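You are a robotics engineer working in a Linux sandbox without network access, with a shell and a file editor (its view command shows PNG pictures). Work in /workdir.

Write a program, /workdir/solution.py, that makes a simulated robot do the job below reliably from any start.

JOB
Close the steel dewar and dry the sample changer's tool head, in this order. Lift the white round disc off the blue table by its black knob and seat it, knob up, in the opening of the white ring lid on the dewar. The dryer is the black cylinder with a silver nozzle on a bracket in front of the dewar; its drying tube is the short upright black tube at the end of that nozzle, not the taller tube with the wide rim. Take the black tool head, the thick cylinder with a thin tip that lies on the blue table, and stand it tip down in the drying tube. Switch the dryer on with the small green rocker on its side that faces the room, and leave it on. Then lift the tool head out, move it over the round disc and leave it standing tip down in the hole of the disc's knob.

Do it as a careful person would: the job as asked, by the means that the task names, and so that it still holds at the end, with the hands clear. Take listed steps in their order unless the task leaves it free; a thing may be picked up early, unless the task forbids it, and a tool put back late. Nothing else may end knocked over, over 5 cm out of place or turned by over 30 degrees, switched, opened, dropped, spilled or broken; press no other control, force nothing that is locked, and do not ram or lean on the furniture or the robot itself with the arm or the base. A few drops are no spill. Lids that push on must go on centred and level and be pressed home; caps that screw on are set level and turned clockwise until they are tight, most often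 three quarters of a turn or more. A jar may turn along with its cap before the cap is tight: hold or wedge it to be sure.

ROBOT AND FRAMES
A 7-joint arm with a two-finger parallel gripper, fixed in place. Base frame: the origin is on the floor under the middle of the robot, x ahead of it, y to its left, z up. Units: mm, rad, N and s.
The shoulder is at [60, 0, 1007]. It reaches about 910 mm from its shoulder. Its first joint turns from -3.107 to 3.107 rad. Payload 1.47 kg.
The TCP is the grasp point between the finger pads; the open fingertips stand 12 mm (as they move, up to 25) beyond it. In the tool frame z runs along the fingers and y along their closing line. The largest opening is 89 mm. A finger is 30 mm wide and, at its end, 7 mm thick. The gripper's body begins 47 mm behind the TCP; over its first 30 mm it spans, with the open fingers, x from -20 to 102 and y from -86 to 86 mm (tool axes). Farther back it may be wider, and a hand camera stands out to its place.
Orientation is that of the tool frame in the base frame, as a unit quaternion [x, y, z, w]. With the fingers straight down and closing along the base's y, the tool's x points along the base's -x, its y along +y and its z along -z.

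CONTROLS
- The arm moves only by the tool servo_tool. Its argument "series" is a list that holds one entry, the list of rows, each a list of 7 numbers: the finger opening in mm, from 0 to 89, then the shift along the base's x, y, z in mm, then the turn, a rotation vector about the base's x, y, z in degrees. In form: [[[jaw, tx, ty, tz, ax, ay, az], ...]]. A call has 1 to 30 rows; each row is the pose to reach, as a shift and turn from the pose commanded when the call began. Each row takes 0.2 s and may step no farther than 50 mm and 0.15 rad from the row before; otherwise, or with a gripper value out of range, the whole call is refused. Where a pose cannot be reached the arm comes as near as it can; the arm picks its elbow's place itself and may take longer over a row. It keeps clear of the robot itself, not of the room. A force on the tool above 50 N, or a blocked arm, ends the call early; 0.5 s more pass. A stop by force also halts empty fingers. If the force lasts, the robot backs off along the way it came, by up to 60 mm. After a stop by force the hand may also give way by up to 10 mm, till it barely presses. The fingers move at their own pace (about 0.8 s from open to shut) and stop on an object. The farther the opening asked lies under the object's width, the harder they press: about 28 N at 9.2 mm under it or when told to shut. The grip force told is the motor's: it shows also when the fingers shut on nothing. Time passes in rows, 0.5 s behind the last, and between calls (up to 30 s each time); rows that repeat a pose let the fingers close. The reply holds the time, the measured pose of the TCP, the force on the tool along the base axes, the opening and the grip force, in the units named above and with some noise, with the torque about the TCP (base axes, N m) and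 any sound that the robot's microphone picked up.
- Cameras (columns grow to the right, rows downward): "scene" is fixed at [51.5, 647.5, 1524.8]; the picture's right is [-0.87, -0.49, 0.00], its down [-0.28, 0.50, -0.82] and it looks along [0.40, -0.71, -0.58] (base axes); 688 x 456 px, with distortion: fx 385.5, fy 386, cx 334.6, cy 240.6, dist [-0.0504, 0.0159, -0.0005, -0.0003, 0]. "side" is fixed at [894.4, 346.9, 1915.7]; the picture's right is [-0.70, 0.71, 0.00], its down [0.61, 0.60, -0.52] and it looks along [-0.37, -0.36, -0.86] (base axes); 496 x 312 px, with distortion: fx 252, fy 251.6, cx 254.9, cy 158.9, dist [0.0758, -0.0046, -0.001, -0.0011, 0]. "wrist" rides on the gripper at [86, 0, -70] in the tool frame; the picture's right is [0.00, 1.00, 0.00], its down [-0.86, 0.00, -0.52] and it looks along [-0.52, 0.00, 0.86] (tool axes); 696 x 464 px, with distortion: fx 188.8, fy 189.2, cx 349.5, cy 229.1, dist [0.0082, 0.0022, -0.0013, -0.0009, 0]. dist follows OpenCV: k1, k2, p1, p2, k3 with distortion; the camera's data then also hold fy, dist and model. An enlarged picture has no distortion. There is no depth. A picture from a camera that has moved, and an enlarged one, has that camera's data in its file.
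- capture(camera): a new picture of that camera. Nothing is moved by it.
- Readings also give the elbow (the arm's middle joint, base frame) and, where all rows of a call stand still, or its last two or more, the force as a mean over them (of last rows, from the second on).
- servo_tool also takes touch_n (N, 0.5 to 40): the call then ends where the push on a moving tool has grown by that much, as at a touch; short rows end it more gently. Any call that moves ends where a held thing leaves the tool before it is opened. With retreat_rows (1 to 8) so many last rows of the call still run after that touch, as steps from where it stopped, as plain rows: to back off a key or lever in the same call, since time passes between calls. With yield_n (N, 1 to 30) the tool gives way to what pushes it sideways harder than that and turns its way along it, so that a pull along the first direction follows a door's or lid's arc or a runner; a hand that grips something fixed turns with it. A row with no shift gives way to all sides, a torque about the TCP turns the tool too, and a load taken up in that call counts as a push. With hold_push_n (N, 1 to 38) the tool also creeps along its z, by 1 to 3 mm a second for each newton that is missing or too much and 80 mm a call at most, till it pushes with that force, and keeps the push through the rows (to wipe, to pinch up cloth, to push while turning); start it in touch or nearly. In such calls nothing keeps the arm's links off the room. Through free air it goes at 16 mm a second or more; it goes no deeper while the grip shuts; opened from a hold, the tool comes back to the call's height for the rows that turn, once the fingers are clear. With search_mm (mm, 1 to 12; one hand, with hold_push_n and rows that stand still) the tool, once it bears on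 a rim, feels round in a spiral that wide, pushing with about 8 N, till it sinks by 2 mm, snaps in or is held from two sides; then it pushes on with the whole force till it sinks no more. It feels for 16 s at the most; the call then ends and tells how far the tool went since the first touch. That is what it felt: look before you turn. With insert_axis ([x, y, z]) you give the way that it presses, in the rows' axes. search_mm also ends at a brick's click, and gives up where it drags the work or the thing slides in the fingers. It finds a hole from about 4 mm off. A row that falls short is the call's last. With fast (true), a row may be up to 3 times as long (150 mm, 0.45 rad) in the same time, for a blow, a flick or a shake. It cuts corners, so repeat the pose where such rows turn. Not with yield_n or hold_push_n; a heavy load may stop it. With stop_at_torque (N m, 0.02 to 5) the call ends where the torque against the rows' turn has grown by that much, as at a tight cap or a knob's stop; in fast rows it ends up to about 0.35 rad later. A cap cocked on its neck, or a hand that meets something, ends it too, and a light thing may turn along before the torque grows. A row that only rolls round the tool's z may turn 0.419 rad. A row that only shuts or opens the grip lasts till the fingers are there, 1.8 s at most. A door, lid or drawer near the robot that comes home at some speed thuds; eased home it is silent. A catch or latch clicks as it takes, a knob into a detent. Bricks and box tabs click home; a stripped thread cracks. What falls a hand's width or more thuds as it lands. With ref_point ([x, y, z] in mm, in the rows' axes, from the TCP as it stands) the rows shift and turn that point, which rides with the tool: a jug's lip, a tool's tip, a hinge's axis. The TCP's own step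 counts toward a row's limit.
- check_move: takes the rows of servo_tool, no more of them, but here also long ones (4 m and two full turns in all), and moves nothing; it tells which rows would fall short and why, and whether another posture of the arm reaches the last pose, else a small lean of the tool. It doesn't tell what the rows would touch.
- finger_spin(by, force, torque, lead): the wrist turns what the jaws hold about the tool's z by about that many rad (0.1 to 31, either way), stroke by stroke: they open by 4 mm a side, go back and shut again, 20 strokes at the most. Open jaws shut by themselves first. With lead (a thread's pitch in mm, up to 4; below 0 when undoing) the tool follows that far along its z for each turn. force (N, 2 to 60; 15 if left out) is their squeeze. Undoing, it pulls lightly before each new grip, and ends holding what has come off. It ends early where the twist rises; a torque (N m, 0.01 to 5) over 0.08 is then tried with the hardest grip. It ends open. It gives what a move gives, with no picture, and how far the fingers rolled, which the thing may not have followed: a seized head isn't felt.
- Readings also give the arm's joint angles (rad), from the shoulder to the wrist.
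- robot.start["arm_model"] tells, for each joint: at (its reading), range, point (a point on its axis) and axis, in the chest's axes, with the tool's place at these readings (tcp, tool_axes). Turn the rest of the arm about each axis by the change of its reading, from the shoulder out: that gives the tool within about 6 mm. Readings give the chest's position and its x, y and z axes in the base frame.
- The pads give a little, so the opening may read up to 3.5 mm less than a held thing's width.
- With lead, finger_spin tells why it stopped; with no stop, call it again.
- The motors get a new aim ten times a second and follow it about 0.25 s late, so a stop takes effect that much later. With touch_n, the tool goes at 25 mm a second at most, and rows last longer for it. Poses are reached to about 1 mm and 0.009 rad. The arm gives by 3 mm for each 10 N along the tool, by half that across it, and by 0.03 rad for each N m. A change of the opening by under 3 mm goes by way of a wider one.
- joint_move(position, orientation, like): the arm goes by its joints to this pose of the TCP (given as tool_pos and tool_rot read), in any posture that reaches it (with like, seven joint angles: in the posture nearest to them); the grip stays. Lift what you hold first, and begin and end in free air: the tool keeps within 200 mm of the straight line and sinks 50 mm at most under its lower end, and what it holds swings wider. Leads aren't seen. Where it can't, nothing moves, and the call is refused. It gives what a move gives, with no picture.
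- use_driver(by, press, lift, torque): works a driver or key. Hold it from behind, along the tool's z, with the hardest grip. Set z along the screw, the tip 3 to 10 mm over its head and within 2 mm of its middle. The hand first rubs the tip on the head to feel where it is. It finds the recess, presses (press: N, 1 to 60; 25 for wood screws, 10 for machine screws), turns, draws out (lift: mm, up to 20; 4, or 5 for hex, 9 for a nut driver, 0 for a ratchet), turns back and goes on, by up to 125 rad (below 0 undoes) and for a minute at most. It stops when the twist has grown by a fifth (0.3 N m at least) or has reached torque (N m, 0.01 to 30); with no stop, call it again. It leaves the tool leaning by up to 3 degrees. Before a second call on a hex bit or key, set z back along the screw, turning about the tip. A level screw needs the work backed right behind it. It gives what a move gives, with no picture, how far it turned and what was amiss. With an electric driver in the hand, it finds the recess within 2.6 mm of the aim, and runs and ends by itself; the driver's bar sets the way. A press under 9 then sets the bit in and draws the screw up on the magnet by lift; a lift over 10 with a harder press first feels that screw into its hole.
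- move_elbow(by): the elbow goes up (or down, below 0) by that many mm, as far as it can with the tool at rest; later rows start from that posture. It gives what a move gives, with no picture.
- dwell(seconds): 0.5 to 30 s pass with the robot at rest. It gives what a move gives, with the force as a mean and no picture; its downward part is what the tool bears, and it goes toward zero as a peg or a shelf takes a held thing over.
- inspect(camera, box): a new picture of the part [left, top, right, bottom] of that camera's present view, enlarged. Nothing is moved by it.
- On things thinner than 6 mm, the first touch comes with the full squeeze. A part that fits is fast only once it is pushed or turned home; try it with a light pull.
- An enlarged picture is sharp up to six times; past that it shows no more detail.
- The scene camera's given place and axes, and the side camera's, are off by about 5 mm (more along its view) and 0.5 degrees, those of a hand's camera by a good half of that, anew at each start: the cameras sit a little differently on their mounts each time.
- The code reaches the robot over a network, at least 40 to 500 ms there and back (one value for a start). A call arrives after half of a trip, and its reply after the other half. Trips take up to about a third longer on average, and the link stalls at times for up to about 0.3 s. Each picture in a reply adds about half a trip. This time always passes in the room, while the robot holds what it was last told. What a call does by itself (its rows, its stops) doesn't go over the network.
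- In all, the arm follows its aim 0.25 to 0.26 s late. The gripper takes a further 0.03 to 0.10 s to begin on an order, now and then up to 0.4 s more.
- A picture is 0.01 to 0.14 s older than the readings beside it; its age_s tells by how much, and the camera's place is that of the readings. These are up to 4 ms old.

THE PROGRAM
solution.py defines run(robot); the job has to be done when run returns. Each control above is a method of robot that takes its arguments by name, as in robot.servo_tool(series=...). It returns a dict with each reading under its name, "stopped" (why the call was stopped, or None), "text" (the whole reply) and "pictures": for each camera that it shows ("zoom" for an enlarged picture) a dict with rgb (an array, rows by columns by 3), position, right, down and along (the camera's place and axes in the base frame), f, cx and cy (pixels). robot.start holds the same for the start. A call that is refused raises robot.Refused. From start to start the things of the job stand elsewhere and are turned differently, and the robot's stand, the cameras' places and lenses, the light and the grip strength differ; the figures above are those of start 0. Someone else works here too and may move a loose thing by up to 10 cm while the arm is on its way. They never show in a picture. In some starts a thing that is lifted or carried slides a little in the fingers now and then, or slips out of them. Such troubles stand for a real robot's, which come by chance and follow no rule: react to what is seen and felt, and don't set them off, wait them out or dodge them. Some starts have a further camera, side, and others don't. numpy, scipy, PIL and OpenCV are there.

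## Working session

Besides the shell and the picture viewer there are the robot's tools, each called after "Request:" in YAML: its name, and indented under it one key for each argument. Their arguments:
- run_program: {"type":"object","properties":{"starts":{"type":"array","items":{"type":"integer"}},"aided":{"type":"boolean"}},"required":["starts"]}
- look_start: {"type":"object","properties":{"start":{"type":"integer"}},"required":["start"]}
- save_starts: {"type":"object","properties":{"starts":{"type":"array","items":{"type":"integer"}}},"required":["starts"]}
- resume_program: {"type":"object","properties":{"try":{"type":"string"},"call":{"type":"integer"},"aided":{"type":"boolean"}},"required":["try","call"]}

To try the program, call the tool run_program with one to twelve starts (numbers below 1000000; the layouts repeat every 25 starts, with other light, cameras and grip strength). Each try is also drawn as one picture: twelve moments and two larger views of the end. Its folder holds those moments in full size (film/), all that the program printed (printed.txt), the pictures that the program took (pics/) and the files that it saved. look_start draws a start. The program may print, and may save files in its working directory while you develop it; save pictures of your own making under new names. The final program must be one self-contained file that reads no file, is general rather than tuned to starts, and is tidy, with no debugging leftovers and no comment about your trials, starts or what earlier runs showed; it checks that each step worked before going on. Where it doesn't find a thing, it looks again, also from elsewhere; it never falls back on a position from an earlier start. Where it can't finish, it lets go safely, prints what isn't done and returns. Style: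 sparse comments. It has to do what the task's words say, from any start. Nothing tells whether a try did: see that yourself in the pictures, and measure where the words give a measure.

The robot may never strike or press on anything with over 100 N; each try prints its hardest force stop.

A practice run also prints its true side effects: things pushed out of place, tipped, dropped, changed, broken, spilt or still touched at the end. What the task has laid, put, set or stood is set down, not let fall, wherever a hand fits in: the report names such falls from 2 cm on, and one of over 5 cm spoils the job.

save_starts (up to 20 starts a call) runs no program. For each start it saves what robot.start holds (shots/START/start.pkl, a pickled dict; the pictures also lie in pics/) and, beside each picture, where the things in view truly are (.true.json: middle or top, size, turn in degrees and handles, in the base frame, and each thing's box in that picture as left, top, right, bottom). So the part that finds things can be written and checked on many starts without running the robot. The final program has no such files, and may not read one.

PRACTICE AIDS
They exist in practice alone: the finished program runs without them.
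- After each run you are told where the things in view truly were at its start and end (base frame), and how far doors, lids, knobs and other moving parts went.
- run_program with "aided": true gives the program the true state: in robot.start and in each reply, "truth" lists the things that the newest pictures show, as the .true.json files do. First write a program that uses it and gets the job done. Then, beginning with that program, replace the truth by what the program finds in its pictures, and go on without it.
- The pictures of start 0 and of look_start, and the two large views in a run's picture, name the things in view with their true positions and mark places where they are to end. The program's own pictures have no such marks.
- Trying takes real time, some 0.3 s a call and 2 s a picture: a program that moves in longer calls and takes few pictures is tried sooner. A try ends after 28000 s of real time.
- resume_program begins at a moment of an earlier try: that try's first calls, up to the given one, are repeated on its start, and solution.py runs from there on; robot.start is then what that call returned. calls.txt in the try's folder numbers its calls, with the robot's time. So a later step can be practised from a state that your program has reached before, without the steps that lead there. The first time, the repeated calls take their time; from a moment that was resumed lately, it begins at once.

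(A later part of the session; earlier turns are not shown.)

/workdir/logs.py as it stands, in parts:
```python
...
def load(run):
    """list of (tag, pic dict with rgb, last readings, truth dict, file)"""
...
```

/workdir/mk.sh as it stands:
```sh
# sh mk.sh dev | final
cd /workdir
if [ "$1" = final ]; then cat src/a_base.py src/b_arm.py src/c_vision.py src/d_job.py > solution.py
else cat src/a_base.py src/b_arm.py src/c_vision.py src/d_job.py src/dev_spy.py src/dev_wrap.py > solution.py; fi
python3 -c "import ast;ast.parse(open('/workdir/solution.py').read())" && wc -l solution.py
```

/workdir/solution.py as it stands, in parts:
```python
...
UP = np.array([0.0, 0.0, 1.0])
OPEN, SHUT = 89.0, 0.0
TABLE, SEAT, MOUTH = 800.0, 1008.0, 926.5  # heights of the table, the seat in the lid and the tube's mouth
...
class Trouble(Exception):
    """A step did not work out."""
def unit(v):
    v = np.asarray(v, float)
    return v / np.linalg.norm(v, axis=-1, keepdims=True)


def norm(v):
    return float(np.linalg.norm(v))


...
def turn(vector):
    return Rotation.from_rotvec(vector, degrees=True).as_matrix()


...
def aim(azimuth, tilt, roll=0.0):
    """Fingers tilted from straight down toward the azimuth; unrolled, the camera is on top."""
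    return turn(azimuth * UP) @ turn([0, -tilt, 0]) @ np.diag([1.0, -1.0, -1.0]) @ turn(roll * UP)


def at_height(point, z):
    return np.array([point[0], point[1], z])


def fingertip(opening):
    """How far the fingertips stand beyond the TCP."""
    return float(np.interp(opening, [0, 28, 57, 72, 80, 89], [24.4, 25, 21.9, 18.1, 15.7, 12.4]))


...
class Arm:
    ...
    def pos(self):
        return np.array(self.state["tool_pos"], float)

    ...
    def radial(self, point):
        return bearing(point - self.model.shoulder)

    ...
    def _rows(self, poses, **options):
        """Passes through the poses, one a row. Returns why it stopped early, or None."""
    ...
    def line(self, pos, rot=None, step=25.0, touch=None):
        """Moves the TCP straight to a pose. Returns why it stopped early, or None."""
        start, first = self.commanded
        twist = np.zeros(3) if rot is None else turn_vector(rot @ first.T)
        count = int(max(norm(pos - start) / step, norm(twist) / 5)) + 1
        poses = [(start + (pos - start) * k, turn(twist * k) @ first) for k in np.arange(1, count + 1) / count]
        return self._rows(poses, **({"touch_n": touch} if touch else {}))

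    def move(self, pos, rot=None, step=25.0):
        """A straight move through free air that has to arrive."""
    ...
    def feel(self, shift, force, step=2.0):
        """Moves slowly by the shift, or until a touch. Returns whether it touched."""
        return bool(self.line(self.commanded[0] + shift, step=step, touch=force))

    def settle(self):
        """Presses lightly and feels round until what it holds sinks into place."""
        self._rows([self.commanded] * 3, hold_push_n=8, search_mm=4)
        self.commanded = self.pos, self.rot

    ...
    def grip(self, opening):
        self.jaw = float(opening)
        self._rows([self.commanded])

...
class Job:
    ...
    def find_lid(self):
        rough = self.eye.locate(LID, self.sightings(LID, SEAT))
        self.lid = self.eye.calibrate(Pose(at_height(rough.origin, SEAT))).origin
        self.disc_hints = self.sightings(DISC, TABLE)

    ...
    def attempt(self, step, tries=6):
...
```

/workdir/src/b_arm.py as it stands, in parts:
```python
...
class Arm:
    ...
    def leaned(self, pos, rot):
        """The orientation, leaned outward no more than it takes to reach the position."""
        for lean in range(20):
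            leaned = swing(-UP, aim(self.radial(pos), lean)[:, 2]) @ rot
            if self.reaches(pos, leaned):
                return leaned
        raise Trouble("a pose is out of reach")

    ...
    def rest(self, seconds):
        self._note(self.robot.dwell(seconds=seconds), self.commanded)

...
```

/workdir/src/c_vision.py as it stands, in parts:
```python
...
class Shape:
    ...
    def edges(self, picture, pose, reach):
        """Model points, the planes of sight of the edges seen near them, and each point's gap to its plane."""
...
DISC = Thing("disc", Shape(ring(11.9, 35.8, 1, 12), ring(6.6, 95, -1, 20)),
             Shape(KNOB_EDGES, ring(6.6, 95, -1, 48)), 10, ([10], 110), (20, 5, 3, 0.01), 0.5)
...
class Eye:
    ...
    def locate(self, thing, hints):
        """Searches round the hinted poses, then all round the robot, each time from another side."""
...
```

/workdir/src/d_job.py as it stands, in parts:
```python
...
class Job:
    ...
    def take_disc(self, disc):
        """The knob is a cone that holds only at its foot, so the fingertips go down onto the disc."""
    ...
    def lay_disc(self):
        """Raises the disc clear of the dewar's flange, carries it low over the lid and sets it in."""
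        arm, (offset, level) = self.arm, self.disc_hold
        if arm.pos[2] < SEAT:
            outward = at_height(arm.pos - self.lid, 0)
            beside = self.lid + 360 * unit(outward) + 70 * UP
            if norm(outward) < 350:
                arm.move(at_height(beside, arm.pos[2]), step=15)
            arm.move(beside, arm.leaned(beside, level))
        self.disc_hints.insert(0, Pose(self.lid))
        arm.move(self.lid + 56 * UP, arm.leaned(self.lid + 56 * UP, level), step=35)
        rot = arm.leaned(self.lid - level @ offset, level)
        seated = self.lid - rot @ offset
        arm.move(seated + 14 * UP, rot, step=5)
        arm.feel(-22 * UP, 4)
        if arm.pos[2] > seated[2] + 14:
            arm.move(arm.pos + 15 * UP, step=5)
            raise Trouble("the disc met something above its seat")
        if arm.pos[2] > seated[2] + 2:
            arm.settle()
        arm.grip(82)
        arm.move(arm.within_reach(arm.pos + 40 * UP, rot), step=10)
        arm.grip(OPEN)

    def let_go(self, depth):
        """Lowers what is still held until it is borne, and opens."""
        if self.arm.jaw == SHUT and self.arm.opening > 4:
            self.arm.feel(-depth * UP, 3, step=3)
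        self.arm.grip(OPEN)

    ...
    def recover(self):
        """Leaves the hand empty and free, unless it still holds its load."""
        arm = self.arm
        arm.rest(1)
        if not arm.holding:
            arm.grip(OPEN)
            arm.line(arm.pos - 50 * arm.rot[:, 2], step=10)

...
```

View /tmp/m.png

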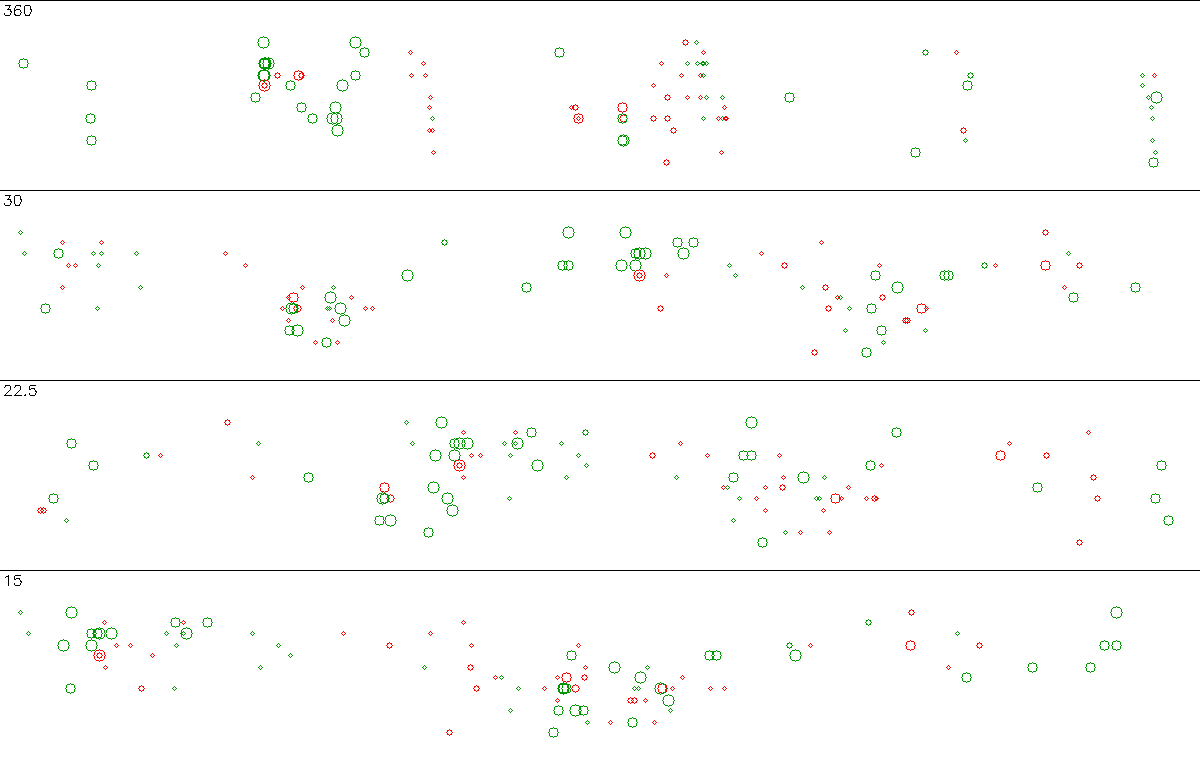

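```bash
cd /workdir && cat > src/exp8.py <<'EOF'

VARIANTS = {'base': (0, 0, 0), 'jaw65': (65, 0, 0), 'jaw67.5': (67.5, 0, 0), 'x+9': (0, 9, 0), 'pitch4': (0, 0, 4)}
def _run(robot):
    job = Job(robot); arm = job.arm; T = robot.truth
    job.find_lid()
    job.attempt(job.seat_disc)
    def look():
        robot.inspect(camera='wrist', box=[300, 150, 400, 250]); return np.array(T['round disc']['centre'], float)
    res = {v: [] for v in VARIANTS}
    for k in range(5 * len(res)):
        mode = list(res)[k % len(res)]; jaw, dx, pitch = VARIANTS[mode]
        try:
            c = look()
            if c[2] > 1024 or norm((c - job.lid)[:2]) > 6:
                job.attempt(job.seat_disc); c = look()
            rot = aim(arm.radial(c) + 4 * k, 0) @ turn([0, pitch, 0])
            g = at_height(c, SEAT + 8) - rot @ [dx, 0, fingertip(80)]
            arm.jaw = 80; arm.move(g + 35 * UP, rot); arm.move(g + 8 * UP, step=10); arm.feel(-14 * UP, 3, step=3); arm.line(arm.commanded[0] - 2 * UP)
            arm.grip(jaw); F = arm.state['gripper_force']
            s = arm.line(at_height(arm.pos, 1062), step=4); n = 0
            p, r = arm.commanded
            while not s and 69 < arm.opening and arm.state['gripper_force'] > 0.5 * F and n < 5:
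                s = arm._rows([(p + 25 * (t % 2) * UP, r) for t in range(1, 31)]); n += 1
            ok = not s and 69 < arm.opening and arm.state['gripper_force'] > 0.5 * F
            res[mode].append('%d%s(%.0fN)' % (n, '+' if ok else 'E', F))
            if arm.state['gripper_force'] > 0.3 * F and arm.opening > 50 and not s:
                arm.feel(-55 * UP, 3, step=3)
                if ok and arm.pos[2] > 1037: arm.settle()
            arm.grip(82); arm.move(at_height(arm.pos, 1085))
        except Trouble as e:
            print(mode, str(e)[:50]); arm.grip(OPEN); arm.line(at_height(arm.pos, 1090))
    for m in res: print(m, *res[m])
EOF
sh mk.sh dev && cat src/exp8.py >> solution.py
```

```text
903 solution.py
```

Request:
run_program:
  starts: [2,3,9]
  aided: true

```text
start 2: the program ran to its end; ended at 1355 s after 459 calls; force stops 0; side effects: none; picture: runs/026_start2/film.png
truly, at the start (base frame, mm): round disc middle [288.0, 515.0, 815.0], turned -36.0 degrees; ring lid seat top [528.0, 291.0, 1008.0], turned -45.0 degrees; tool head middle [56.0, 724.0, 825.0], turned -45.0 degrees; drying tube top [628.0, -154.0, 882.0], turned -45.0 degrees; dryer switch middle [491.0, -71.0, 863.0], turned to 12.0 degrees (shut 12.0, open -12.0); disc port top [288.0, 515.0, 786.0], turned -36.0 degrees; ring lid middle [528.0, 291.0, 1005.0], turned -45.0 degrees
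truly, at the end (base frame, mm): round disc middle [544.0, 273.0, 1031.0], turned 48.0 degrees; ring lid seat top [529.0, 290.0, 1008.0], turned -42.0 degrees; tool head middle [56.0, 724.0, 825.0], turned -45.0 degrees; drying tube top [628.0, -154.0, 882.0], turned -45.0 degrees; disc port top [547.0, 269.0, 1002.0], turned 48.0 degrees; ring lid middle [529.0, 290.0, 1005.0], turned -42.0 degrees; yellow sample pin middle [565.0, 375.0, 881.0], turned -45.0 degrees; white sample pin middle [543.0, 387.0, 881.0], turned -45.0 degrees; green sample puck middle [546.0, 366.0, 862.0], turned -45.0 degrees; small spot lamp middle [540.0, 589.0, 943.0], turned -45.0 degrees; goniometer turntable middle [721.0, 618.0, 994.0], turned to 0.0 degrees (shut -16.0, open 16.0); right mirror knob middle [564.0, 701.0, 1033.0], turned to 40.0 degrees (shut -150.0, open 150.0); right shutter lamp middle [406.0, 652.0, 885.0], turned -45.0 degrees
truly, parts that move: dryer switch turns from 12 (shut) to -12 (open) degrees: 12 at the start, 12 to 12 on the way, 12 at the end; right mirror knob turns from -150 (shut) to 150 (open) degrees: 40 at the start, 40 to 40 on the way, 40 at the end; yellow cable tag turns from -70 (shut) to 70 (open) degrees: 0 at the start, 0 to 0 on the way, 0 at the end; cream cable tag turns from -70 (shut) to 70 (open) degrees: -0 at the start, -0 to -0 on the way, -0 at the end; left mirror knob turns from -150 (shut) to 150 (open) degrees: 0 at the start, 0 to 0 on the way, 0 at the end; goniometer turntable turns from -16 (shut) to 16 (open) degrees: 0 at the start, 0 to 0 on the way, 0 at the end
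base 5+(28N) 5+(27N) 5+(27N) 5+(28N) 1E(27N)
jaw65 5E(22N) 5+(22N) 1E(22N) 2E(22N) 2E(22N)
jaw67.5 1E(14N) 4E(14N) 3E(14N) 5+(14N) 3E(11N)
x+9 1E(27N) 1E(28N) 5+(28N) 5+(28N) 5+(28N)
pitch4 5+(27N) 5E(28N) 5+(28N) 2E(27N) 5E(27N)

start 3: the program ran to its end; ended at 977 s after 372 calls; force stops 0; side effects: none; picture: runs/026_start3/film.png
truly, at the start (base frame, mm): round disc middle [284.0, 557.0, 815.0], turned -121.0 degrees; ring lid seat top [493.0, 326.0, 1008.0], turned -45.0 degrees; tool head middle [21.0, 760.0, 825.0], turned -45.0 degrees; drying tube top [593.0, -119.0, 882.0], turned -45.0 degrees; dryer switch middle [456.0, -36.0, 863.0], turned to 12.0 degrees (shut 12.0, open -12.0); disc port top [284.0, 557.0, 786.0], turned -121.0 degrees; ring lid middle [493.0, 326.0, 1005.0], turned -45.0 degrees
truly, at the end (base frame, mm): round disc middle [492.0, 325.0, 1023.0], turned -70.0 degrees; ring lid seat top [491.0, 325.0, 1008.0], turned -44.0 degrees; tool head middle [21.0, 760.0, 825.0], turned -45.0 degrees; drying tube top [593.0, -119.0, 882.0], turned -45.0 degrees; dryer switch middle [456.0, -36.0, 863.0], turned to 12.0 degrees (shut 12.0, open -12.0); disc port top [492.0, 325.0, 994.0], turned -70.0 degrees; ring lid middle [491.0, 325.0, 1005.0], turned -44.0 degrees; yellow cable tag middle [374.0, 448.0, 825.0], turned to 0.0 degrees (shut -70.0, open 70.0); small spot lamp middle [504.0, 624.0, 943.0], turned -45.0 degrees; spot lamp lead middle [452.0, 607.0, 883.0]; goniometer turntable middle [686.0, 653.0, 994.0], turned to 0.0 degrees (shut -16.0, open 16.0); right mirror knob middle [529.0, 737.0, 1033.0], turned to 40.0 degrees (shut -150.0, open 150.0); right shutter lamp middle [371.0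, 688.0, 885.0], turned -45.0 degrees
truly, parts that move: dryer switch turns from 12 (shut) to -12 (open) degrees: 12 at the start, 12 to 12 on the way, 12 at the end; yellow cable tag turns from -70 (shut) to 70 (open) degrees: 0 at the start, 0 to 0 on the way, 0 at the end; right mirror knob turns from -150 (shut) to 150 (open) degrees: 40 at the start, 40 to 40 on the way, 40 at the end; left mirror knob turns from -150 (shut) to 150 (open) degrees: 0 at the start, 0 to 0 on the way, 0 at the end; cream cable tag turns from -70 (shut) to 70 (open) degrees: -0 at the start, -0 to -0 on the way, -0 at the end; goniometer turntable turns from -16 (shut) to 16 (open) degrees: 0 at the start, 0 to 0 on the way, 0 at the end
base 1E(28N) 4E(27N) 2E(28N) 5+(27N) 5+(28N)
jaw65 4E(17N) 0E(17N) 5E(17N) 1E(17N) 2E(17N)
jaw67.5 1E(11N) 1E(10N) 2E(11N) 1E(10N) 3E(11N)
x+9 4E(28N) 1E(28N) 0E(28N) 5+(28N) 1E(27N)
pitch4 5+(27N) 2E(28N) 5E(27N) 5+(27N) 5+(28N)

start 9: the program ran to its end; ended at 1127 s after 425 calls; force stops 0; side effects: none; picture: runs/026_start9/film.png
truly, at the start (base frame, mm): round disc middle [271.0, 550.0, 815.0], turned 157.0 degrees; ring lid seat top [528.0, 291.0, 1008.0], turned -45.0 degrees; tool head middle [56.0, 724.0, 825.0], turned -45.0 degrees; drying tube top [628.0, -154.0, 882.0], turned -45.0 degrees; disc port top [271.0, 550.0, 786.0], turned 157.0 degrees
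truly, at the end (base frame, mm): round disc middle [527.0, 290.0, 1023.0], turned -138.0 degrees; ring lid seat top [527.0, 291.0, 1008.0], turned -40.0 degrees; tool head middle [56.0, 724.0, 825.0], turned -45.0 degrees; drying tube top [628.0, -154.0, 882.0], turned -45.0 degrees; disc port top [527.0, 290.0, 994.0], turned -138.0 degrees; ring lid middle [527.0, 291.0, 1005.0], turned -40.0 degrees; blue sample puck middle [600.0, 270.0, 862.0], turned -45.0 degrees; small spot lamp middle [540.0, 589.0, 943.0], turned -45.0 degrees; spot lamp lead middle [487.0, 572.0, 883.0]; goniometer turntable middle [721.0, 618.0, 994.0], turned to 0.0 degrees (shut -16.0, open 16.0); right mirror knob middle [564.0, 701.0, 1033.0], turned to 40.0 degrees (shut -150.0, open 150.0); right shutter lamp middle [406.0, 652.0, 885.0], turned -45.0 degrees
truly, parts that move: yellow cable tag turns from -70 (shut) to 70 (open) degrees: 0 at the start, 0 to 0 on the way, 0 at the end; dryer switch turns from 12 (shut) to -12 (open) degrees: 12 at the start, 12 to 12 on the way, 12 at the end; right mirror knob turns from -150 (shut) to 150 (open) degrees: 40 at the start, 40 to 40 on the way, 40 at the end; cream cable tag turns from -70 (shut) to 70 (open) degrees: -0 at the start, -0 to -0 on the way, -0 at the end; goniometer turntable turns from -16 (shut) to 16 (open) degrees: 0 at the start, 0 to 0 on the way, 0 at the end
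base 2E(27N) 5+(28N) 5+(27N) 5+(28N) 5+(27N)
jaw65 1E(17N) 2E(18N) 5E(17N) 3E(18N) 2E(17N)
jaw67.5 3E(11N) 0E(11N) 1E(11N) 3E(10N) 4E(11N)
x+9 5+(28N) 5+(27N) 5+(27N) 5+(28N) 3E(28N)
pitch4 5+(27N) 1E(28N) 5+(28N) 5+(28N) 0E(28N)
```

```bash
cd /workdir && sed -e "s/^VARIANTS = .*/VARIANTS = {'base': (2, 0), 'press6': (6, 0), 'roll1': (2, 1)}/" -e "s/jaw, dx, pitch = VARIANTS\[mode\]/press, roll = VARIANTS[mode]; jaw = dx = 0/" -e "s/turn(\[0, pitch, 0\])/turn([roll, 0, 0])/" -e "s/arm.commanded\[0\] - 2 \* UP/arm.commanded[0] - press * UP/" -e "s/range(5 \* len(res))/range(9 * len(res))/" -e "s/(p + 25 \* (t % 2) \* UP, r)/(p + 30 * (t % 2) * (UP, r[:, 0], r[:, 1])[n % 3], r)/" -e "s/n < 5/n < 6/" -e "s/'%d%s(%.0fN)' % (n, '+' if ok else 'E', F)/'%d%s' % (n, '+' if ok else 'E')/" -e "s/at_height(arm.pos, 1062)/at_height(arm.pos, 1072)/" -e "s/-55 \* UP/-65 * UP/" src/exp8.py > src/exp9.py && sh mk.sh dev && cat src/exp9.py >> solution.py
```

```text
903 solution.py
```

Request:
run_program:
  starts: [14,15,8]
  aided: true

```text
start 14: the program ran to its end; ended at 1494 s after 572 calls; force stops 0; side effects: none; picture: runs/027_start14/film.png
truly, at the start (base frame, mm): round disc middle [244.0, 559.0, 815.0], turned 22.0 degrees; ring lid seat top [528.0, 291.0, 1008.0], turned -45.0 degrees; tool head middle [56.0, 724.0, 825.0], turned -45.0 degrees; drying tube top [628.0, -154.0, 882.0], turned -45.0 degrees; disc port top [244.0, 559.0, 786.0], turned 22.0 degrees; ring lid middle [528.0, 291.0, 1005.0], turned -45.0 degrees
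truly, at the end (base frame, mm): round disc middle [511.0, 304.0, 1031.0], turned 94.0 degrees; ring lid seat top [528.0, 289.0, 1008.0], turned -41.0 degrees; tool head middle [56.0, 724.0, 825.0], turned -45.0 degrees; drying tube top [628.0, -154.0, 882.0], turned -45.0 degrees; disc port top [508.0, 307.0, 1002.0], turned 94.0 degrees; ring lid middle [528.0, 289.0, 1005.0], turned -41.0 degrees; blue sample puck middle [600.0, 269.0, 862.0], turned -45.0 degrees; small spot lamp middle [540.0, 589.0, 943.0], turned -45.0 degrees; spot lamp lead middle [488.0, 571.0, 883.0]; goniometer turntable middle [721.0, 618.0, 994.0], turned to 0.0 degrees (shut -16.0, open 16.0); right mirror knob middle [565.0, 701.0, 1033.0], turned to 40.0 degrees (shut -150.0, open 150.0); right shutter lamp middle [407.0, 652.0, 885.0], turned -45.0 degrees
truly, parts that move: dryer switch turns from 12 (shut) to -12 (open) degrees: 12 at the start, 12 to 12 on the way, 12 at the end; right mirror knob turns from -150 (shut) to 150 (open) degrees: 40 at the start, 40 to 40 on the way, 40 at the end; cream cable tag turns from -70 (shut) to 70 (open) degrees: -0 at the start, -0 to -0 on the way, -0 at the end; yellow cable tag turns from -70 (shut) to 70 (open) degrees: 0 at the start, 0 to 0 on the way, 0 at the end; left mirror knob turns from -150 (shut) to 150 (open) degrees: 0 at the start, 0 to 0 on the way, 0 at the end; goniometer turntable turns from -16 (shut) to 16 (open) degrees: 0 at the start, 0 to 0 on the way, 0 at the end
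seat disc: the knob is not between the fingers
seat disc: a move was stopped: stopped in row 7: the held thing left the tool; the commanded pose is now the measured one
seat disc: the knob is not between the fingers
base 6+ 6+ 6+ 2E 6+ 5E 0E 3E 2E
press6 6+ 6E 0E 1E 6+ 1E 1E 3E 1E
roll1 6+ 0E 6+ 4E 0E 1E 1E 0E 5E

start 15: the program ran to its end; ended at 1815 s after 600 calls; force stops 0; side effects: none; picture: runs/027_start15/film.png
truly, at the start (base frame, mm): round disc middle [219.0, 515.0, 815.0], turned -140.0 degrees; ring lid seat top [493.0, 255.0, 1008.0], turned -45.0 degrees; tool head middle [21.0, 689.0, 825.0], turned -45.0 degrees; drying tube top [593.0, -190.0, 882.0], turned -45.0 degrees; dryer switch middle [456.0, -106.0, 863.0], turned to 12.0 degrees (shut 12.0, open -12.0); disc port top [219.0, 515.0, 786.0], turned -140.0 degrees; ring lid middle [493.0, 255.0, 1005.0], turned -45.0 degrees
truly, at the end (base frame, mm): round disc middle [493.0, 254.0, 1023.0], turned -68.0 degrees; ring lid seat top [493.0, 254.0, 1008.0], turned -51.0 degrees; tool head middle [21.0, 689.0, 825.0], turned -45.0 degrees; drying tube top [593.0, -190.0, 882.0], turned -45.0 degrees; dryer switch middle [456.0, -106.0, 863.0], turned to 12.0 degrees (shut 12.0, open -12.0); disc port top [493.0, 254.0, 994.0], turned -68.0 degrees; ring lid middle [493.0, 254.0, 1005.0], turned -51.0 degrees; blue sample puck middle [565.0, 234.0, 862.0], turned -45.0 degrees; small spot lamp middle [504.0, 554.0, 943.0], turned -45.0 degrees; goniometer turntable middle [686.0, 583.0, 994.0], turned to 0.0 degrees (shut -16.0, open 16.0); right shutter lamp middle [371.0, 617.0, 885.0], turned -45.0 degrees
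truly, parts that move: dryer switch turns from 12 (shut) to -12 (open) degrees: 12 at the start, 12 to 12 on the way, 12 at the end; cream cable tag turns from -70 (shut) to 70 (open) degrees: -0 at the start, -0 to -0 on the way, -0 at the end; yellow cable tag turns from -70 (shut) to 70 (open) degrees: 0 at the start, 0 to 0 on the way, 0 at the end; right mirror knob turns from -150 (shut) to 150 (open) degrees: 40 at the start, 40 to 40 on the way, 40 at the end; left mirror knob turns from -150 (shut) to 150 (open) degrees: 0 at the start, 0 to 0 on the way, 0 at the end; goniometer turntable turns from -16 (shut) to 16 (open) degrees: 0 at the start, 0 to 0 on the way, 0 at the end
seat disc: the knob slid out of the fingers
base 3E 2E 4E 6+ 6+ 6+ 3E 6+ 6+
press6 0E 2E 6+ 6+ 6+ 3E 6+ 0E 0E
roll1 3E 6E 0E 6+ 6+ 0E 6+ 6+ 6+

start 8: the program ran to its end; ended at 1170 s after 620 calls; force stops 0; side effects: none; picture: runs/027_start8/film.png
truly, at the start (base frame, mm): round disc middle [478.0, 50.0, 815.0], turned 24.0 degrees; ring lid seat top [479.0, -318.0, 1008.0], turned -90.0 degrees; tool head middle [452.0, 322.0, 825.0], turned -90.0 degrees; drying tube top [235.0, -704.0, 882.0], turned -90.0 degrees; disc port top [478.0, 50.0, 786.0], turned 24.0 degrees
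truly, at the end (base frame, mm): round disc middle [481.0, -319.0, 1023.0], turned 105.0 degrees; ring lid seat top [481.0, -318.0, 1008.0], turned -90.0 degrees; tool head middle [452.0, 322.0, 825.0], turned -90.0 degrees; drying tube top [235.0, -704.0, 882.0], turned -90.0 degrees; disc port top [481.0, -319.0, 994.0], turned 105.0 degrees; ring lid middle [481.0, -318.0, 1005.0], turned -90.0 degrees; small spot lamp middle [698.0, -116.0, 943.0], turned -90.0 degrees; spot lamp lead middle [649.0, -91.0, 883.0]; goniometer turntable middle [847.0, -224.0, 994.0], turned to 0.0 degrees (shut -16.0, open 16.0); right mirror knob middle [795.0, -54.0, 1033.0], turned to 40.0 degrees (shut -150.0, open 150.0); right shutter lamp middle [649.0, 24.0, 885.0], turned -90.0 degrees
truly, parts that move: dryer switch turns from 12 (shut) to -12 (open) degrees: 12 at the start, 12 to 12 on the way, 12 at the end; right mirror knob turns from -150 (shut) to 150 (open) degrees: 40 at the start, 40 to 40 on the way, 40 at the end; left mirror knob turns from -150 (shut) to 150 (open) degrees: 0 at the start, 0 to 0 on the way, 0 at the end; cream cable tag turns from -70 (shut) to 70 (open) degrees: -0 at the start, -0 to -0 on the way, -0 at the end; yellow cable tag turns from -70 (shut) to 70 (open) degrees: 0 at the start, 0 to 0 on the way, 0 at the end; goniometer turntable turns from -16 (shut) to 16 (open) degrees: 0 at the start, 0 to 0 on the way, 0 at the end
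seat disc: the knob slid out of the fingers
base 1E 1E 2E 3E 1E 2E 1E 1E 6E
press6 1E 1E 4E 2E 6E 2E 1E 2E 1E
roll1 3E 2E 1E 0E 2E 1E 0E 1E 1E
```

```bash
cd /workdir && python3 - <<'EOF'
def sub(f,a,b):
    s=open(f).read(); assert s.count(a)==1,(f,a,s.count(a)); open(f,'w').write(s.replace(a,b))
B,C,D='src/b_arm.py','src/c_vision.py','src/d_job.py'
sub(D,'''        arm.move(self.lid + 56 * UP, arm.leaned(self.lid + 56 * UP, level), step=35)
''','''        arm.move(self.lid + 72 * UP, arm.leaned(self.lid + 72 * UP, level), step=25)
        if arm.opening < 68.5:
            self.let_go(50)
            raise Trouble("the knob slid in the fingers")
''')
sub(D,"unit(outward) + 70 * UP","unit(outward) + 72 * UP")
EOF
cat > src/exp10.py <<'EOF'

def _run(robot):
    job = Job(robot); arm = job.arm; T = robot.truth
    job.find_lid()
    lid = job.lid; out = unit(at_height(np.array(T['round disc']['centre']) - lid, 0))
    job.attempt(job.seat_disc)
    for v in {10: (25, 110, 165, 200, 260), 11: (60, 140, 180, 215, 300), 13: (150, 190, 335, 235), 17: (170, 210, 350, 280)}[{421: 0, 352: 10, 405: 11, 389: 13, 319: 17}[min((352, 405, 389, 319), key=lambda d: abs(d - norm((np.array(robot.start['truth'][0]['centre']) - lid)[:2])))]]:
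        try:
            job.take_disc(job.eye.locate(DISC, job.disc_hints))
            level = job.disc_hold[1]
            arm.move(lid + 72 * UP, arm.leaned(lid + 72 * UP, level), step=10)
            p = lid + v * out + 72 * UP
            arm.move(p, arm.leaned(p, level), step=15)
        except Trouble as e: print('early', e)
        arm.grip(OPEN); arm.rest(2); robot.capture(camera='wrist'); robot.capture(camera='scene'); t = T['round disc']; c = np.array(t['centre']) - lid
        print('released at', v, '-> v %.0f u %.0f z %.0f tilt %d' % (c @ out, c @ np.cross(out, UP), t['centre'][2], t['tilt']))
        job.recover()
        if not job.attempt(job.seat_disc, 3): print('NOT RECOVERED'); break
EOF
sh mk.sh dev && cat src/exp10.py >> solution.py
```

```text
906 solution.py
```

Request:
run_program:
  starts: [10,11,13,17]
  aided: true

```text
start 10: the program ran to its end; ended at 555 s after 505 calls; force stops 0; side effects: none; picture: runs/028_start10/film.png
truly, at the start (base frame, mm): round disc middle [679.0, 184.0, 815.0], turned 111.0 degrees; ring lid seat top [679.0, -168.0, 1008.0], turned -90.0 degrees; tool head middle [652.0, 472.0, 825.0], turned -90.0 degrees; drying tube top [435.0, -553.0, 882.0], turned -90.0 degrees; dryer switch middle [397.0, -397.0, 863.0], turned to 12.0 degrees (shut 12.0, open -12.0); disc port top [679.0, 184.0, 786.0], turned 111.0 degrees
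truly, at the end (base frame, mm): round disc middle [704.0, 269.0, 815.0], turned -119.0 degrees; ring lid seat top [680.0, -167.0, 1008.0], turned -87.0 degrees; tool head middle [652.0, 472.0, 825.0], turned -90.0 degrees; drying tube top [435.0, -553.0, 882.0], turned -90.0 degrees; dryer switch middle [397.0, -397.0, 863.0], turned to 12.0 degrees (shut 12.0, open -12.0); disc port top [704.0, 269.0, 845.0], turned -119.0 degrees
truly, parts that move: dryer switch turns from 12 (shut) to -12 (open) degrees: 12 at the start, 12 to 12 on the way, 12 at the end; cream cable tag turns from -70 (shut) to 70 (open) degrees: -0 at the start, -0 to -0 on the way, -0 at the end; yellow cable tag turns from -70 (shut) to 70 (open) degrees: 0 at the start, 0 to 0 on the way, 0 at the end; right mirror knob turns from -150 (shut) to 150 (open) degrees: 40 at the start, 40 to 40 on the way, 40 at the end; left mirror knob turns from -150 (shut) to 150 (open) degrees: 0 at the start, 0 to 0 on the way, 0 at the end; goniometer turntable turns from -16 (shut) to 16 (open) degrees: 0 at the start, 0 to 0 on the way, 0 at the end
released at 25 -> v 23 u -2 z 1031 tilt 8
released at 110 -> v 112 u -0 z 1034 tilt 0
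released at 165 -> v 437 u 25 z 815 tilt 180
seat disc: the disc is not to be found
seat disc: the disc is not to be found
seat disc: the disc is not to be found
NOT RECOVERED

start 11: the program ran to its end; ended at 683 s after 507 calls; force stops 0; side effects: none; picture: runs/028_start11/film.png
truly, at the start (base frame, mm): round disc middle [647.0, 237.0, 815.0], turned -177.0 degrees; ring lid seat top [629.0, -168.0, 1008.0], turned -90.0 degrees; tool head middle [602.0, 472.0, 825.0], turned -90.0 degrees; drying tube top [385.0, -554.0, 882.0], turned -90.0 degrees; dryer switch middle [347.0, -398.0, 863.0], turned to 12.0 degrees (shut 12.0, open -12.0); disc port top [647.0, 237.0, 786.0], turned -177.0 degrees; ring lid middle [629.0, -168.0, 1005.0], turned -90.0 degrees
truly, at the end (base frame, mm): round disc middle [655.0, 318.0, 815.0], turned 173.0 degrees; ring lid seat top [628.0, -166.0, 1008.0], turned -89.0 degrees; tool head middle [602.0, 472.0, 825.0], turned -90.0 degrees; drying tube top [385.0, -554.0, 882.0], turned -90.0 degrees; dryer switch middle [347.0, -398.0, 863.0], turned to 12.0 degrees (shut 12.0, open -12.0); disc port top [655.0, 318.0, 845.0], turned 173.0 degrees
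truly, parts that move: dryer switch turns from 12 (shut) to -12 (open) degrees: 12 at the start, 12 to 12 on the way, 12 at the end; cream cable tag turns from -70 (shut) to 70 (open) degrees: -0 at the start, -0 to -0 on the way, -0 at the end; yellow cable tag turns from -70 (shut) to 70 (open) degrees: 0 at the start, 0 to 0 on the way, 0 at the end; left mirror knob turns from -150 (shut) to 150 (open) degrees: 0 at the start, 0 to 0 on the way, 0 at the end; right mirror knob turns from -150 (shut) to 150 (open) degrees: 40 at the start, 40 to 40 on the way, 40 at the end; goniometer turntable turns from -16 (shut) to 16 (open) degrees: 0 at the start, 0 to 0 on the way, 0 at the end
released at 60 -> v 59 u 0 z 1034 tilt 0
released at 140 -> v 138 u -0 z 1034 tilt 0
released at 180 -> v 487 u 4 z 815 tilt 180
seat disc: the disc is not to be found
seat disc: the disc is not to be found
seat disc: the disc is not to be found
NOT RECOVERED

start 13: the program ran to its end; ended at 512 s after 399 calls; force stops 0; side effects: xray lamp tipped; right lamp tipped; xray lamp was pushed out of place; right lamp was pushed out of place; picture: runs/028_start13/film.png
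truly, at the start (base frame, mm): round disc middle [605.0, 170.0, 815.0], turned -171.0 degrees; ring lid seat top [629.0, -218.0, 1008.0], turned -90.0 degrees; tool head middle [602.0, 422.0, 825.0], turned -90.0 degrees; drying tube top [385.0, -604.0, 882.0], turned -90.0 degrees; disc port top [605.0, 170.0, 786.0], turned -171.0 degrees; ring lid middle [629.0, -218.0, 1005.0], turned -90.0 degrees
truly, at the end (base frame, mm): round disc middle [672.0, 259.0, 815.0], turned 72.0 degrees; ring lid seat top [629.0, -218.0, 1008.0], turned -90.0 degrees; tool head middle [602.0, 422.0, 825.0], turned -90.0 degrees; drying tube top [385.0, -604.0, 882.0], turned -90.0 degrees; dryer switch middle [347.0, -448.0, 863.0], turned to 12.0 degrees (shut 12.0, open -12.0); disc port top [672.0, 259.0, 845.0], turned 72.0 degrees
truly, parts that move: yellow cable tag turns from -70 (shut) to 70 (open) degrees: 0 at the start, 0 to 0 on the way, 0 at the end; dryer switch turns from 12 (shut) to -12 (open) degrees: 12 at the start, 12 to 12 on the way, 12 at the end; right mirror knob turns from -150 (shut) to 150 (open) degrees: 40 at the start, 40 to 40 on the way, 40 at the end; left mirror knob turns from -150 (shut) to 150 (open) degrees: 0 at the start, 0 to 0 on the way, 0 at the end; cream cable tag turns from -70 (shut) to 70 (open) degrees: -0 at the start, -0 to -0 on the way, -0 at the end; goniometer turntable turns from -16 (shut) to 16 (open) degrees: 0 at the start, 0 to 0 on the way, 0 at the end
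released at 150 -> v 150 u 0 z 1034 tilt 0
released at 190 -> v 474 u 72 z 815 tilt 180
seat disc: the disc is not to be found
seat disc: the disc is not to be found
seat disc: the disc is not to be found
NOT RECOVERED

start 17: the program ran to its end; ended at 332 s after 298 calls; force stops 0; side effects: none; picture: runs/028_start17/film.png
truly, at the start (base frame, mm): round disc middle [641.0, 151.0, 815.0], turned -13.0 degrees; ring lid seat top [629.0, -168.0, 1008.0], turned -90.0 degrees; tool head middle [602.0, 472.0, 825.0], turned -90.0 degrees; drying tube top [385.0, -554.0, 882.0], turned -90.0 degrees; disc port top [641.0, 151.0, 786.0], turned -13.0 degrees; ring lid middle [629.0, -168.0, 1005.0], turned -90.0 degrees
truly, at the end (base frame, mm): round disc middle [678.0, 280.0, 815.0], turned 2.0 degrees; ring lid seat top [629.0, -168.0, 1008.0], turned -90.0 degrees; tool head middle [602.0, 472.0, 825.0], turned -90.0 degrees; drying tube top [385.0, -554.0, 882.0], turned -90.0 degrees; dryer switch middle [347.0, -398.0, 863.0], turned to 12.0 degrees (shut 12.0, open -12.0); disc port top [678.0, 280.0, 845.0], turned 2.0 degrees
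truly, parts that move: cream cable tag turns from -70 (shut) to 70 (open) degrees: -0 at the start, -0 to -0 on the way, -0 at the end; yellow cable tag turns from -70 (shut) to 70 (open) degrees: 0 at the start, 0 to 0 on the way, 0 at the end; dryer switch turns from 12 (shut) to -12 (open) degrees: 12 at the start, 12 to 12 on the way, 12 at the end; right mirror knob turns from -150 (shut) to 150 (open) degrees: 40 at the start, 40 to 40 on the way, 40 at the end; left mirror knob turns from -150 (shut) to 150 (open) degrees: 0 at the start, 0 to 0 on the way, 0 at the end; goniometer turntable turns from -16 (shut) to 16 (open) degrees: 0 at the start, 0 to 0 on the way, 0 at the end
released at 170 -> v 449 u 32 z 815 tilt 180
seat disc: the disc is not to be found
seat disc: the disc is not to be found
seat disc: the disc is not to be found
NOT RECOVERED
```

```bash
cd /workdir && cat > haz.py <<'EOF'
import pickle,numpy as np,glob,sys
from scipy.spatial.transform import Rotation as R
rows=[]
for run in sorted(sum([glob.glob('runs/'+a+'*') for a in sys.argv[1:]],[])):
    L=pickle.load(open(run+'/log.pkl','rb'));T={};g=None;F=max(e['out'].get('gripper_force',0) for e in L)
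    for i,e in enumerate(L):
        o=e['out']; T.update({t['name']:t for t in o.get('truth',[]) if e['pics']})
        if 'opening' not in o: continue
        if g is None and o['gripper_force']>0.88*F and 69<o['opening']<73 and e['tag']=='start' and L[i-1]['out'].get('opening',0)>75:
            r=R.from_quat(o['tool_rot']).as_matrix(); t=T['round disc']; c=(np.array(t['centre'])-o['tool_pos'])@r
            r0=R.from_quat(L[i-1]['out']['tool_rot']).as_matrix()
            g=dict(run=run[5:],yaw=(t['yaw']-np.degrees(np.arctan2(r[1,0],r[0,0])))%360,o=o['opening'],x=c[0],F=o['gripper_force'],roll=np.degrees(r[2,1]),roll0=np.degrees(r0[2,1]),pitch=np.degrees(r[2,0]),fz=o['ft_force'][2],fy=abs(np.array(o['ft_force'])@r[:,1]),tx=abs(np.array(o['ft_torque'])@r[:,0]),n=0,first=True); continue
        if g:
            dt=o['t']-e['last']['t']; s=o.get('stopped') or ''
            bad=o['opening']<69 or 'left' in s
            if o['opening']>75 and not bad: g['end']=0; rows.append(g); g=None; continue
            if not g['first'] and (bad or dt>6 and 'as much' not in s): g['n']+=(int(s.split('row ')[1].split(':')[0])/30 if 'left' in s else 0.5 if bad else 1)
            if bad: g['end']=2 if g['first'] else 1; g['lost']='left' in s or o['opening']<50; rows.append(g); g=None
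            else: g['first']=False
def table(name,f,edges):
    print(name,end=': ')
    for a,b in zip(edges,edges[1:]):
        S=[g for g in rows if a<=f(g)<b]
        print('[%g,%g) %d/%.0f first %d/%d'%(a,b,sum(g['end']==1 for g in S),sum(g['n'] for g in S),sum(g['end']==2 for g in S),len(S)),end=' | ')
    print()
print(len(rows),'lost share',np.mean([g['lost'] for g in rows if g['end']==1]))
for r in sorted({g['run'] for g in rows}): S=[g for g in rows if g['run']==r]; print(r,sum(g['end']==1 for g in S),round(sum(g['n'] for g in S)),end='; ')
print(); rows=[g for g in rows if g['run']!='027_start8'] 
table('phase',lambda g:min(g['yaw']%15,15-g['yaw']%15),[0,1.5,3,4.5,6,7.6])
table('phase30',lambda g:min(g['yaw']%30,30-g['yaw']%30),[0,3,6,9,12,15.1])
table('opening',lambda g:g['o'],[69,70.3,70.6,70.9,73])
table('roll',lambda g:abs(g['roll']),[0,.15,.3,.5,.8,3])
table('roll0',lambda g:abs(g['roll0']),[0,.15,.3,.5,.8,3])
table('pitch',lambda g:abs(g['pitch']),[0,.2,.5,2,6])
table('fz',lambda g:g['fz'],[0,6,7.5,9,14,40])
table('fy',lambda g:g['fy'],[0,.5,1,2,9])
table('x',lambda g:abs(g['x']),[0,.5,1,3,12])
EOF
python3 haz.py 026 027
```

```text
124 lost share 0.9375
026_start2 6 4; 026_start3 8 5; 026_start9 3 1; 027_start14 13 9; 027_start15 9 4; 027_start8 25 13; 
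phase: [0,1.5) 8/4 first 0/15 | [1.5,3) 7/3 first 1/19 | [3,4.5) 15/11 first 7/42 | [4.5,6) 6/4 first 1/8 | [6,7.6) 3/2 first 2/13 | 
phase30: [0,3) 10/4 first 1/18 | [3,6) 10/7 first 6/30 | [6,9) 3/2 first 2/13 | [9,12) 11/8 first 2/20 | [12,15.1) 5/3 first 0/16 | 
opening: [69,70.3) 0/0 first 0/2 | [70.3,70.6) 4/2 first 1/13 | [70.6,70.9) 24/14 first 8/56 | [70.9,73) 11/7 first 2/26 | 
roll: [0,0.15) 33/21 first 6/79 | [0.15,0.3) 3/2 first 1/9 | [0.3,0.5) 3/1 first 2/7 | [0.5,0.8) 0/0 first 1/1 | [0.8,3) 0/0 first 1/1 | 
roll0: [0,0.15) 28/17 first 4/67 | [0.15,0.3) 5/3 first 2/12 | [0.3,0.5) 1/1 first 0/1 | [0.5,0.8) 2/1 first 3/10 | [0.8,3) 3/1 first 2/7 | 
pitch: [0,0.2) 19/11 first 6/52 | [0.2,0.5) 13/10 first 4/28 | [0.5,2) 1/0 first 0/2 | [2,6) 6/3 first 1/15 | 
fz: [0,6) 6/4 first 1/14 | [6,7.5) 13/8 first 2/29 | [7.5,9) 12/7 first 1/24 | [9,14) 7/4 first 7/29 | [14,40) 1/1 first 0/1 | 
fy: [0,0.5) 13/8 first 2/31 | [0.5,1) 8/4 first 1/17 | [1,2) 14/8 first 3/26 | [2,9) 4/3 first 5/23 | 
x: [0,0.5) 20/13 first 6/49 | [0.5,1) 10/5 first 2/23 | [1,3) 3/2 first 2/10 | [3,12) 6/4 first 1/15 | 
```

```bash
cd /workdir && sed -i "s/dt=o\['t'\]-e\['last'\]\['t'\]/dt=o['t']-L[i-1]['last']['t']/; s/g\['lost'\]='left' in s or o\['opening'\]<50/g['lost']=o['opening']<50/" haz.py && python3 haz.py 026 027
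```

```text
124 lost share 0.921875
026_start2 6 66; 026_start3 8 50; 026_start9 3 66; 027_start14 13 84; 027_start15 9 118; 027_start8 25 37; 
phase: [0,1.5) 8/71 first 0/15 | [1.5,3) 7/87 first 1/19 | [3,4.5) 15/152 first 7/42 | [4.5,6) 6/14 first 1/8 | [6,7.6) 3/61 first 2/13 | 
phase30: [0,3) 10/80 first 1/18 | [3,6) 10/100 first 6/30 | [6,9) 3/61 first 2/13 | [9,12) 11/66 first 2/20 | [12,15.1) 5/78 first 0/16 | 
opening: [69,70.3) 0/14 first 0/2 | [70.3,70.6) 4/60 first 1/13 | [70.6,70.9) 24/212 first 8/56 | [70.9,73) 11/98 first 2/26 | 
roll: [0,0.15) 33/322 first 6/79 | [0.15,0.3) 3/41 first 1/9 | [0.3,0.5) 3/22 first 2/7 | [0.5,0.8) 0/0 first 1/1 | [0.8,3) 0/0 first 1/1 | 
roll0: [0,0.15) 28/282 first 4/67 | [0.15,0.3) 5/37 first 2/12 | [0.3,0.5) 1/5 first 0/1 | [0.5,0.8) 2/35 first 3/10 | [0.8,3) 3/25 first 2/7 | 
pitch: [0,0.2) 19/212 first 6/52 | [0.2,0.5) 13/99 first 4/28 | [0.5,2) 1/12 first 0/2 | [2,6) 6/63 first 1/15 | 
fz: [0,6) 6/49 first 1/14 | [6,7.5) 13/120 first 2/29 | [7.5,9) 12/98 first 1/24 | [9,14) 7/115 first 7/29 | [14,40) 1/3 first 0/1 | 
fy: [0,0.5) 13/119 first 2/31 | [0.5,1) 8/64 first 1/17 | [1,2) 14/101 first 3/26 | [2,9) 4/100 first 5/23 | 
x: [0,0.5) 20/200 first 6/49 | [0.5,1) 10/92 first 2/23 | [1,3) 3/39 first 2/10 | [3,12) 6/54 first 1/15 | 
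```

```bash
cd /workdir && cat > src/exp11.py <<'EOF'

def _run(robot):
    job = Job(robot); arm = job.arm; T = robot.truth
    job.find_lid()
    job.attempt(job.seat_disc)
    def look():
        robot.inspect(camera='wrist', box=[300, 150, 400, 250]); return np.array(T['round disc']['centre'], float)
    res = {3: [], 12: [], 42: []}; rng = np.random.default_rng(1)
    for k in range(36):
        mode = list(res)[k % len(res)]
        try:
            c = look()
            if c[2] > 1024 or norm((c - job.lid)[:2]) > 6:
                job.attempt(job.seat_disc); c = look()
            rot = aim(arm.radial(c) + 90 + rng.uniform(-15, 15), 0)
            g = at_height(c, SEAT + 8) - rot @ [0, 0, fingertip(80)]
            arm.jaw = 80; arm.move(g + 35 * UP, rot); arm.move(g + 8 * UP, step=10); arm.feel(-14 * UP, 3, step=3); arm.line(arm.commanded[0] - 2 * UP)
            arm.grip(0)
            s = arm.line(at_height(arm.pos, 1075), step=4); p, r = arm.commanded; n = 0
            good = lambda: not s and 69 < arm.opening
            if good():
                x = np.arange(1, 2016 // mode + 1) * mode; x = 42 - abs((x + 42) % 168 - 84)
                while good() and n < len(x):
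                    s = arm._rows([(p + d * r[:, 0], r) for d in x[n:n + 30]])
                    n += int(s.split('row ')[1].split(':')[0]) if s else len(x[n:n + 30])
                res[mode].append((n * mode, not good()))
            else: res[mode].append((0, False))
            if not s and arm.opening > 50:
                if good(): arm.move(p)
                arm.feel(-65 * UP, 3, step=3)
                if good() and arm.pos[2] > 1037: arm.settle()
            arm.grip(82); arm.move(at_height(arm.pos, 1085))
        except Trouble as e:
            print(mode, str(e)[:50]); arm.grip(OPEN); arm.line(at_height(arm.pos, 1090))
    for m in res: print(m, 'events', sum(e for _, e in res[m]), 'in mm', sum(d for d, _ in res[m]), [d for d, e in res[m] if e], 'first', sum(d == 0 for d, _ in res[m]))
EOF
sh mk.sh dev && cat src/exp11.py >> solution.py
```

```text
906 solution.py
```

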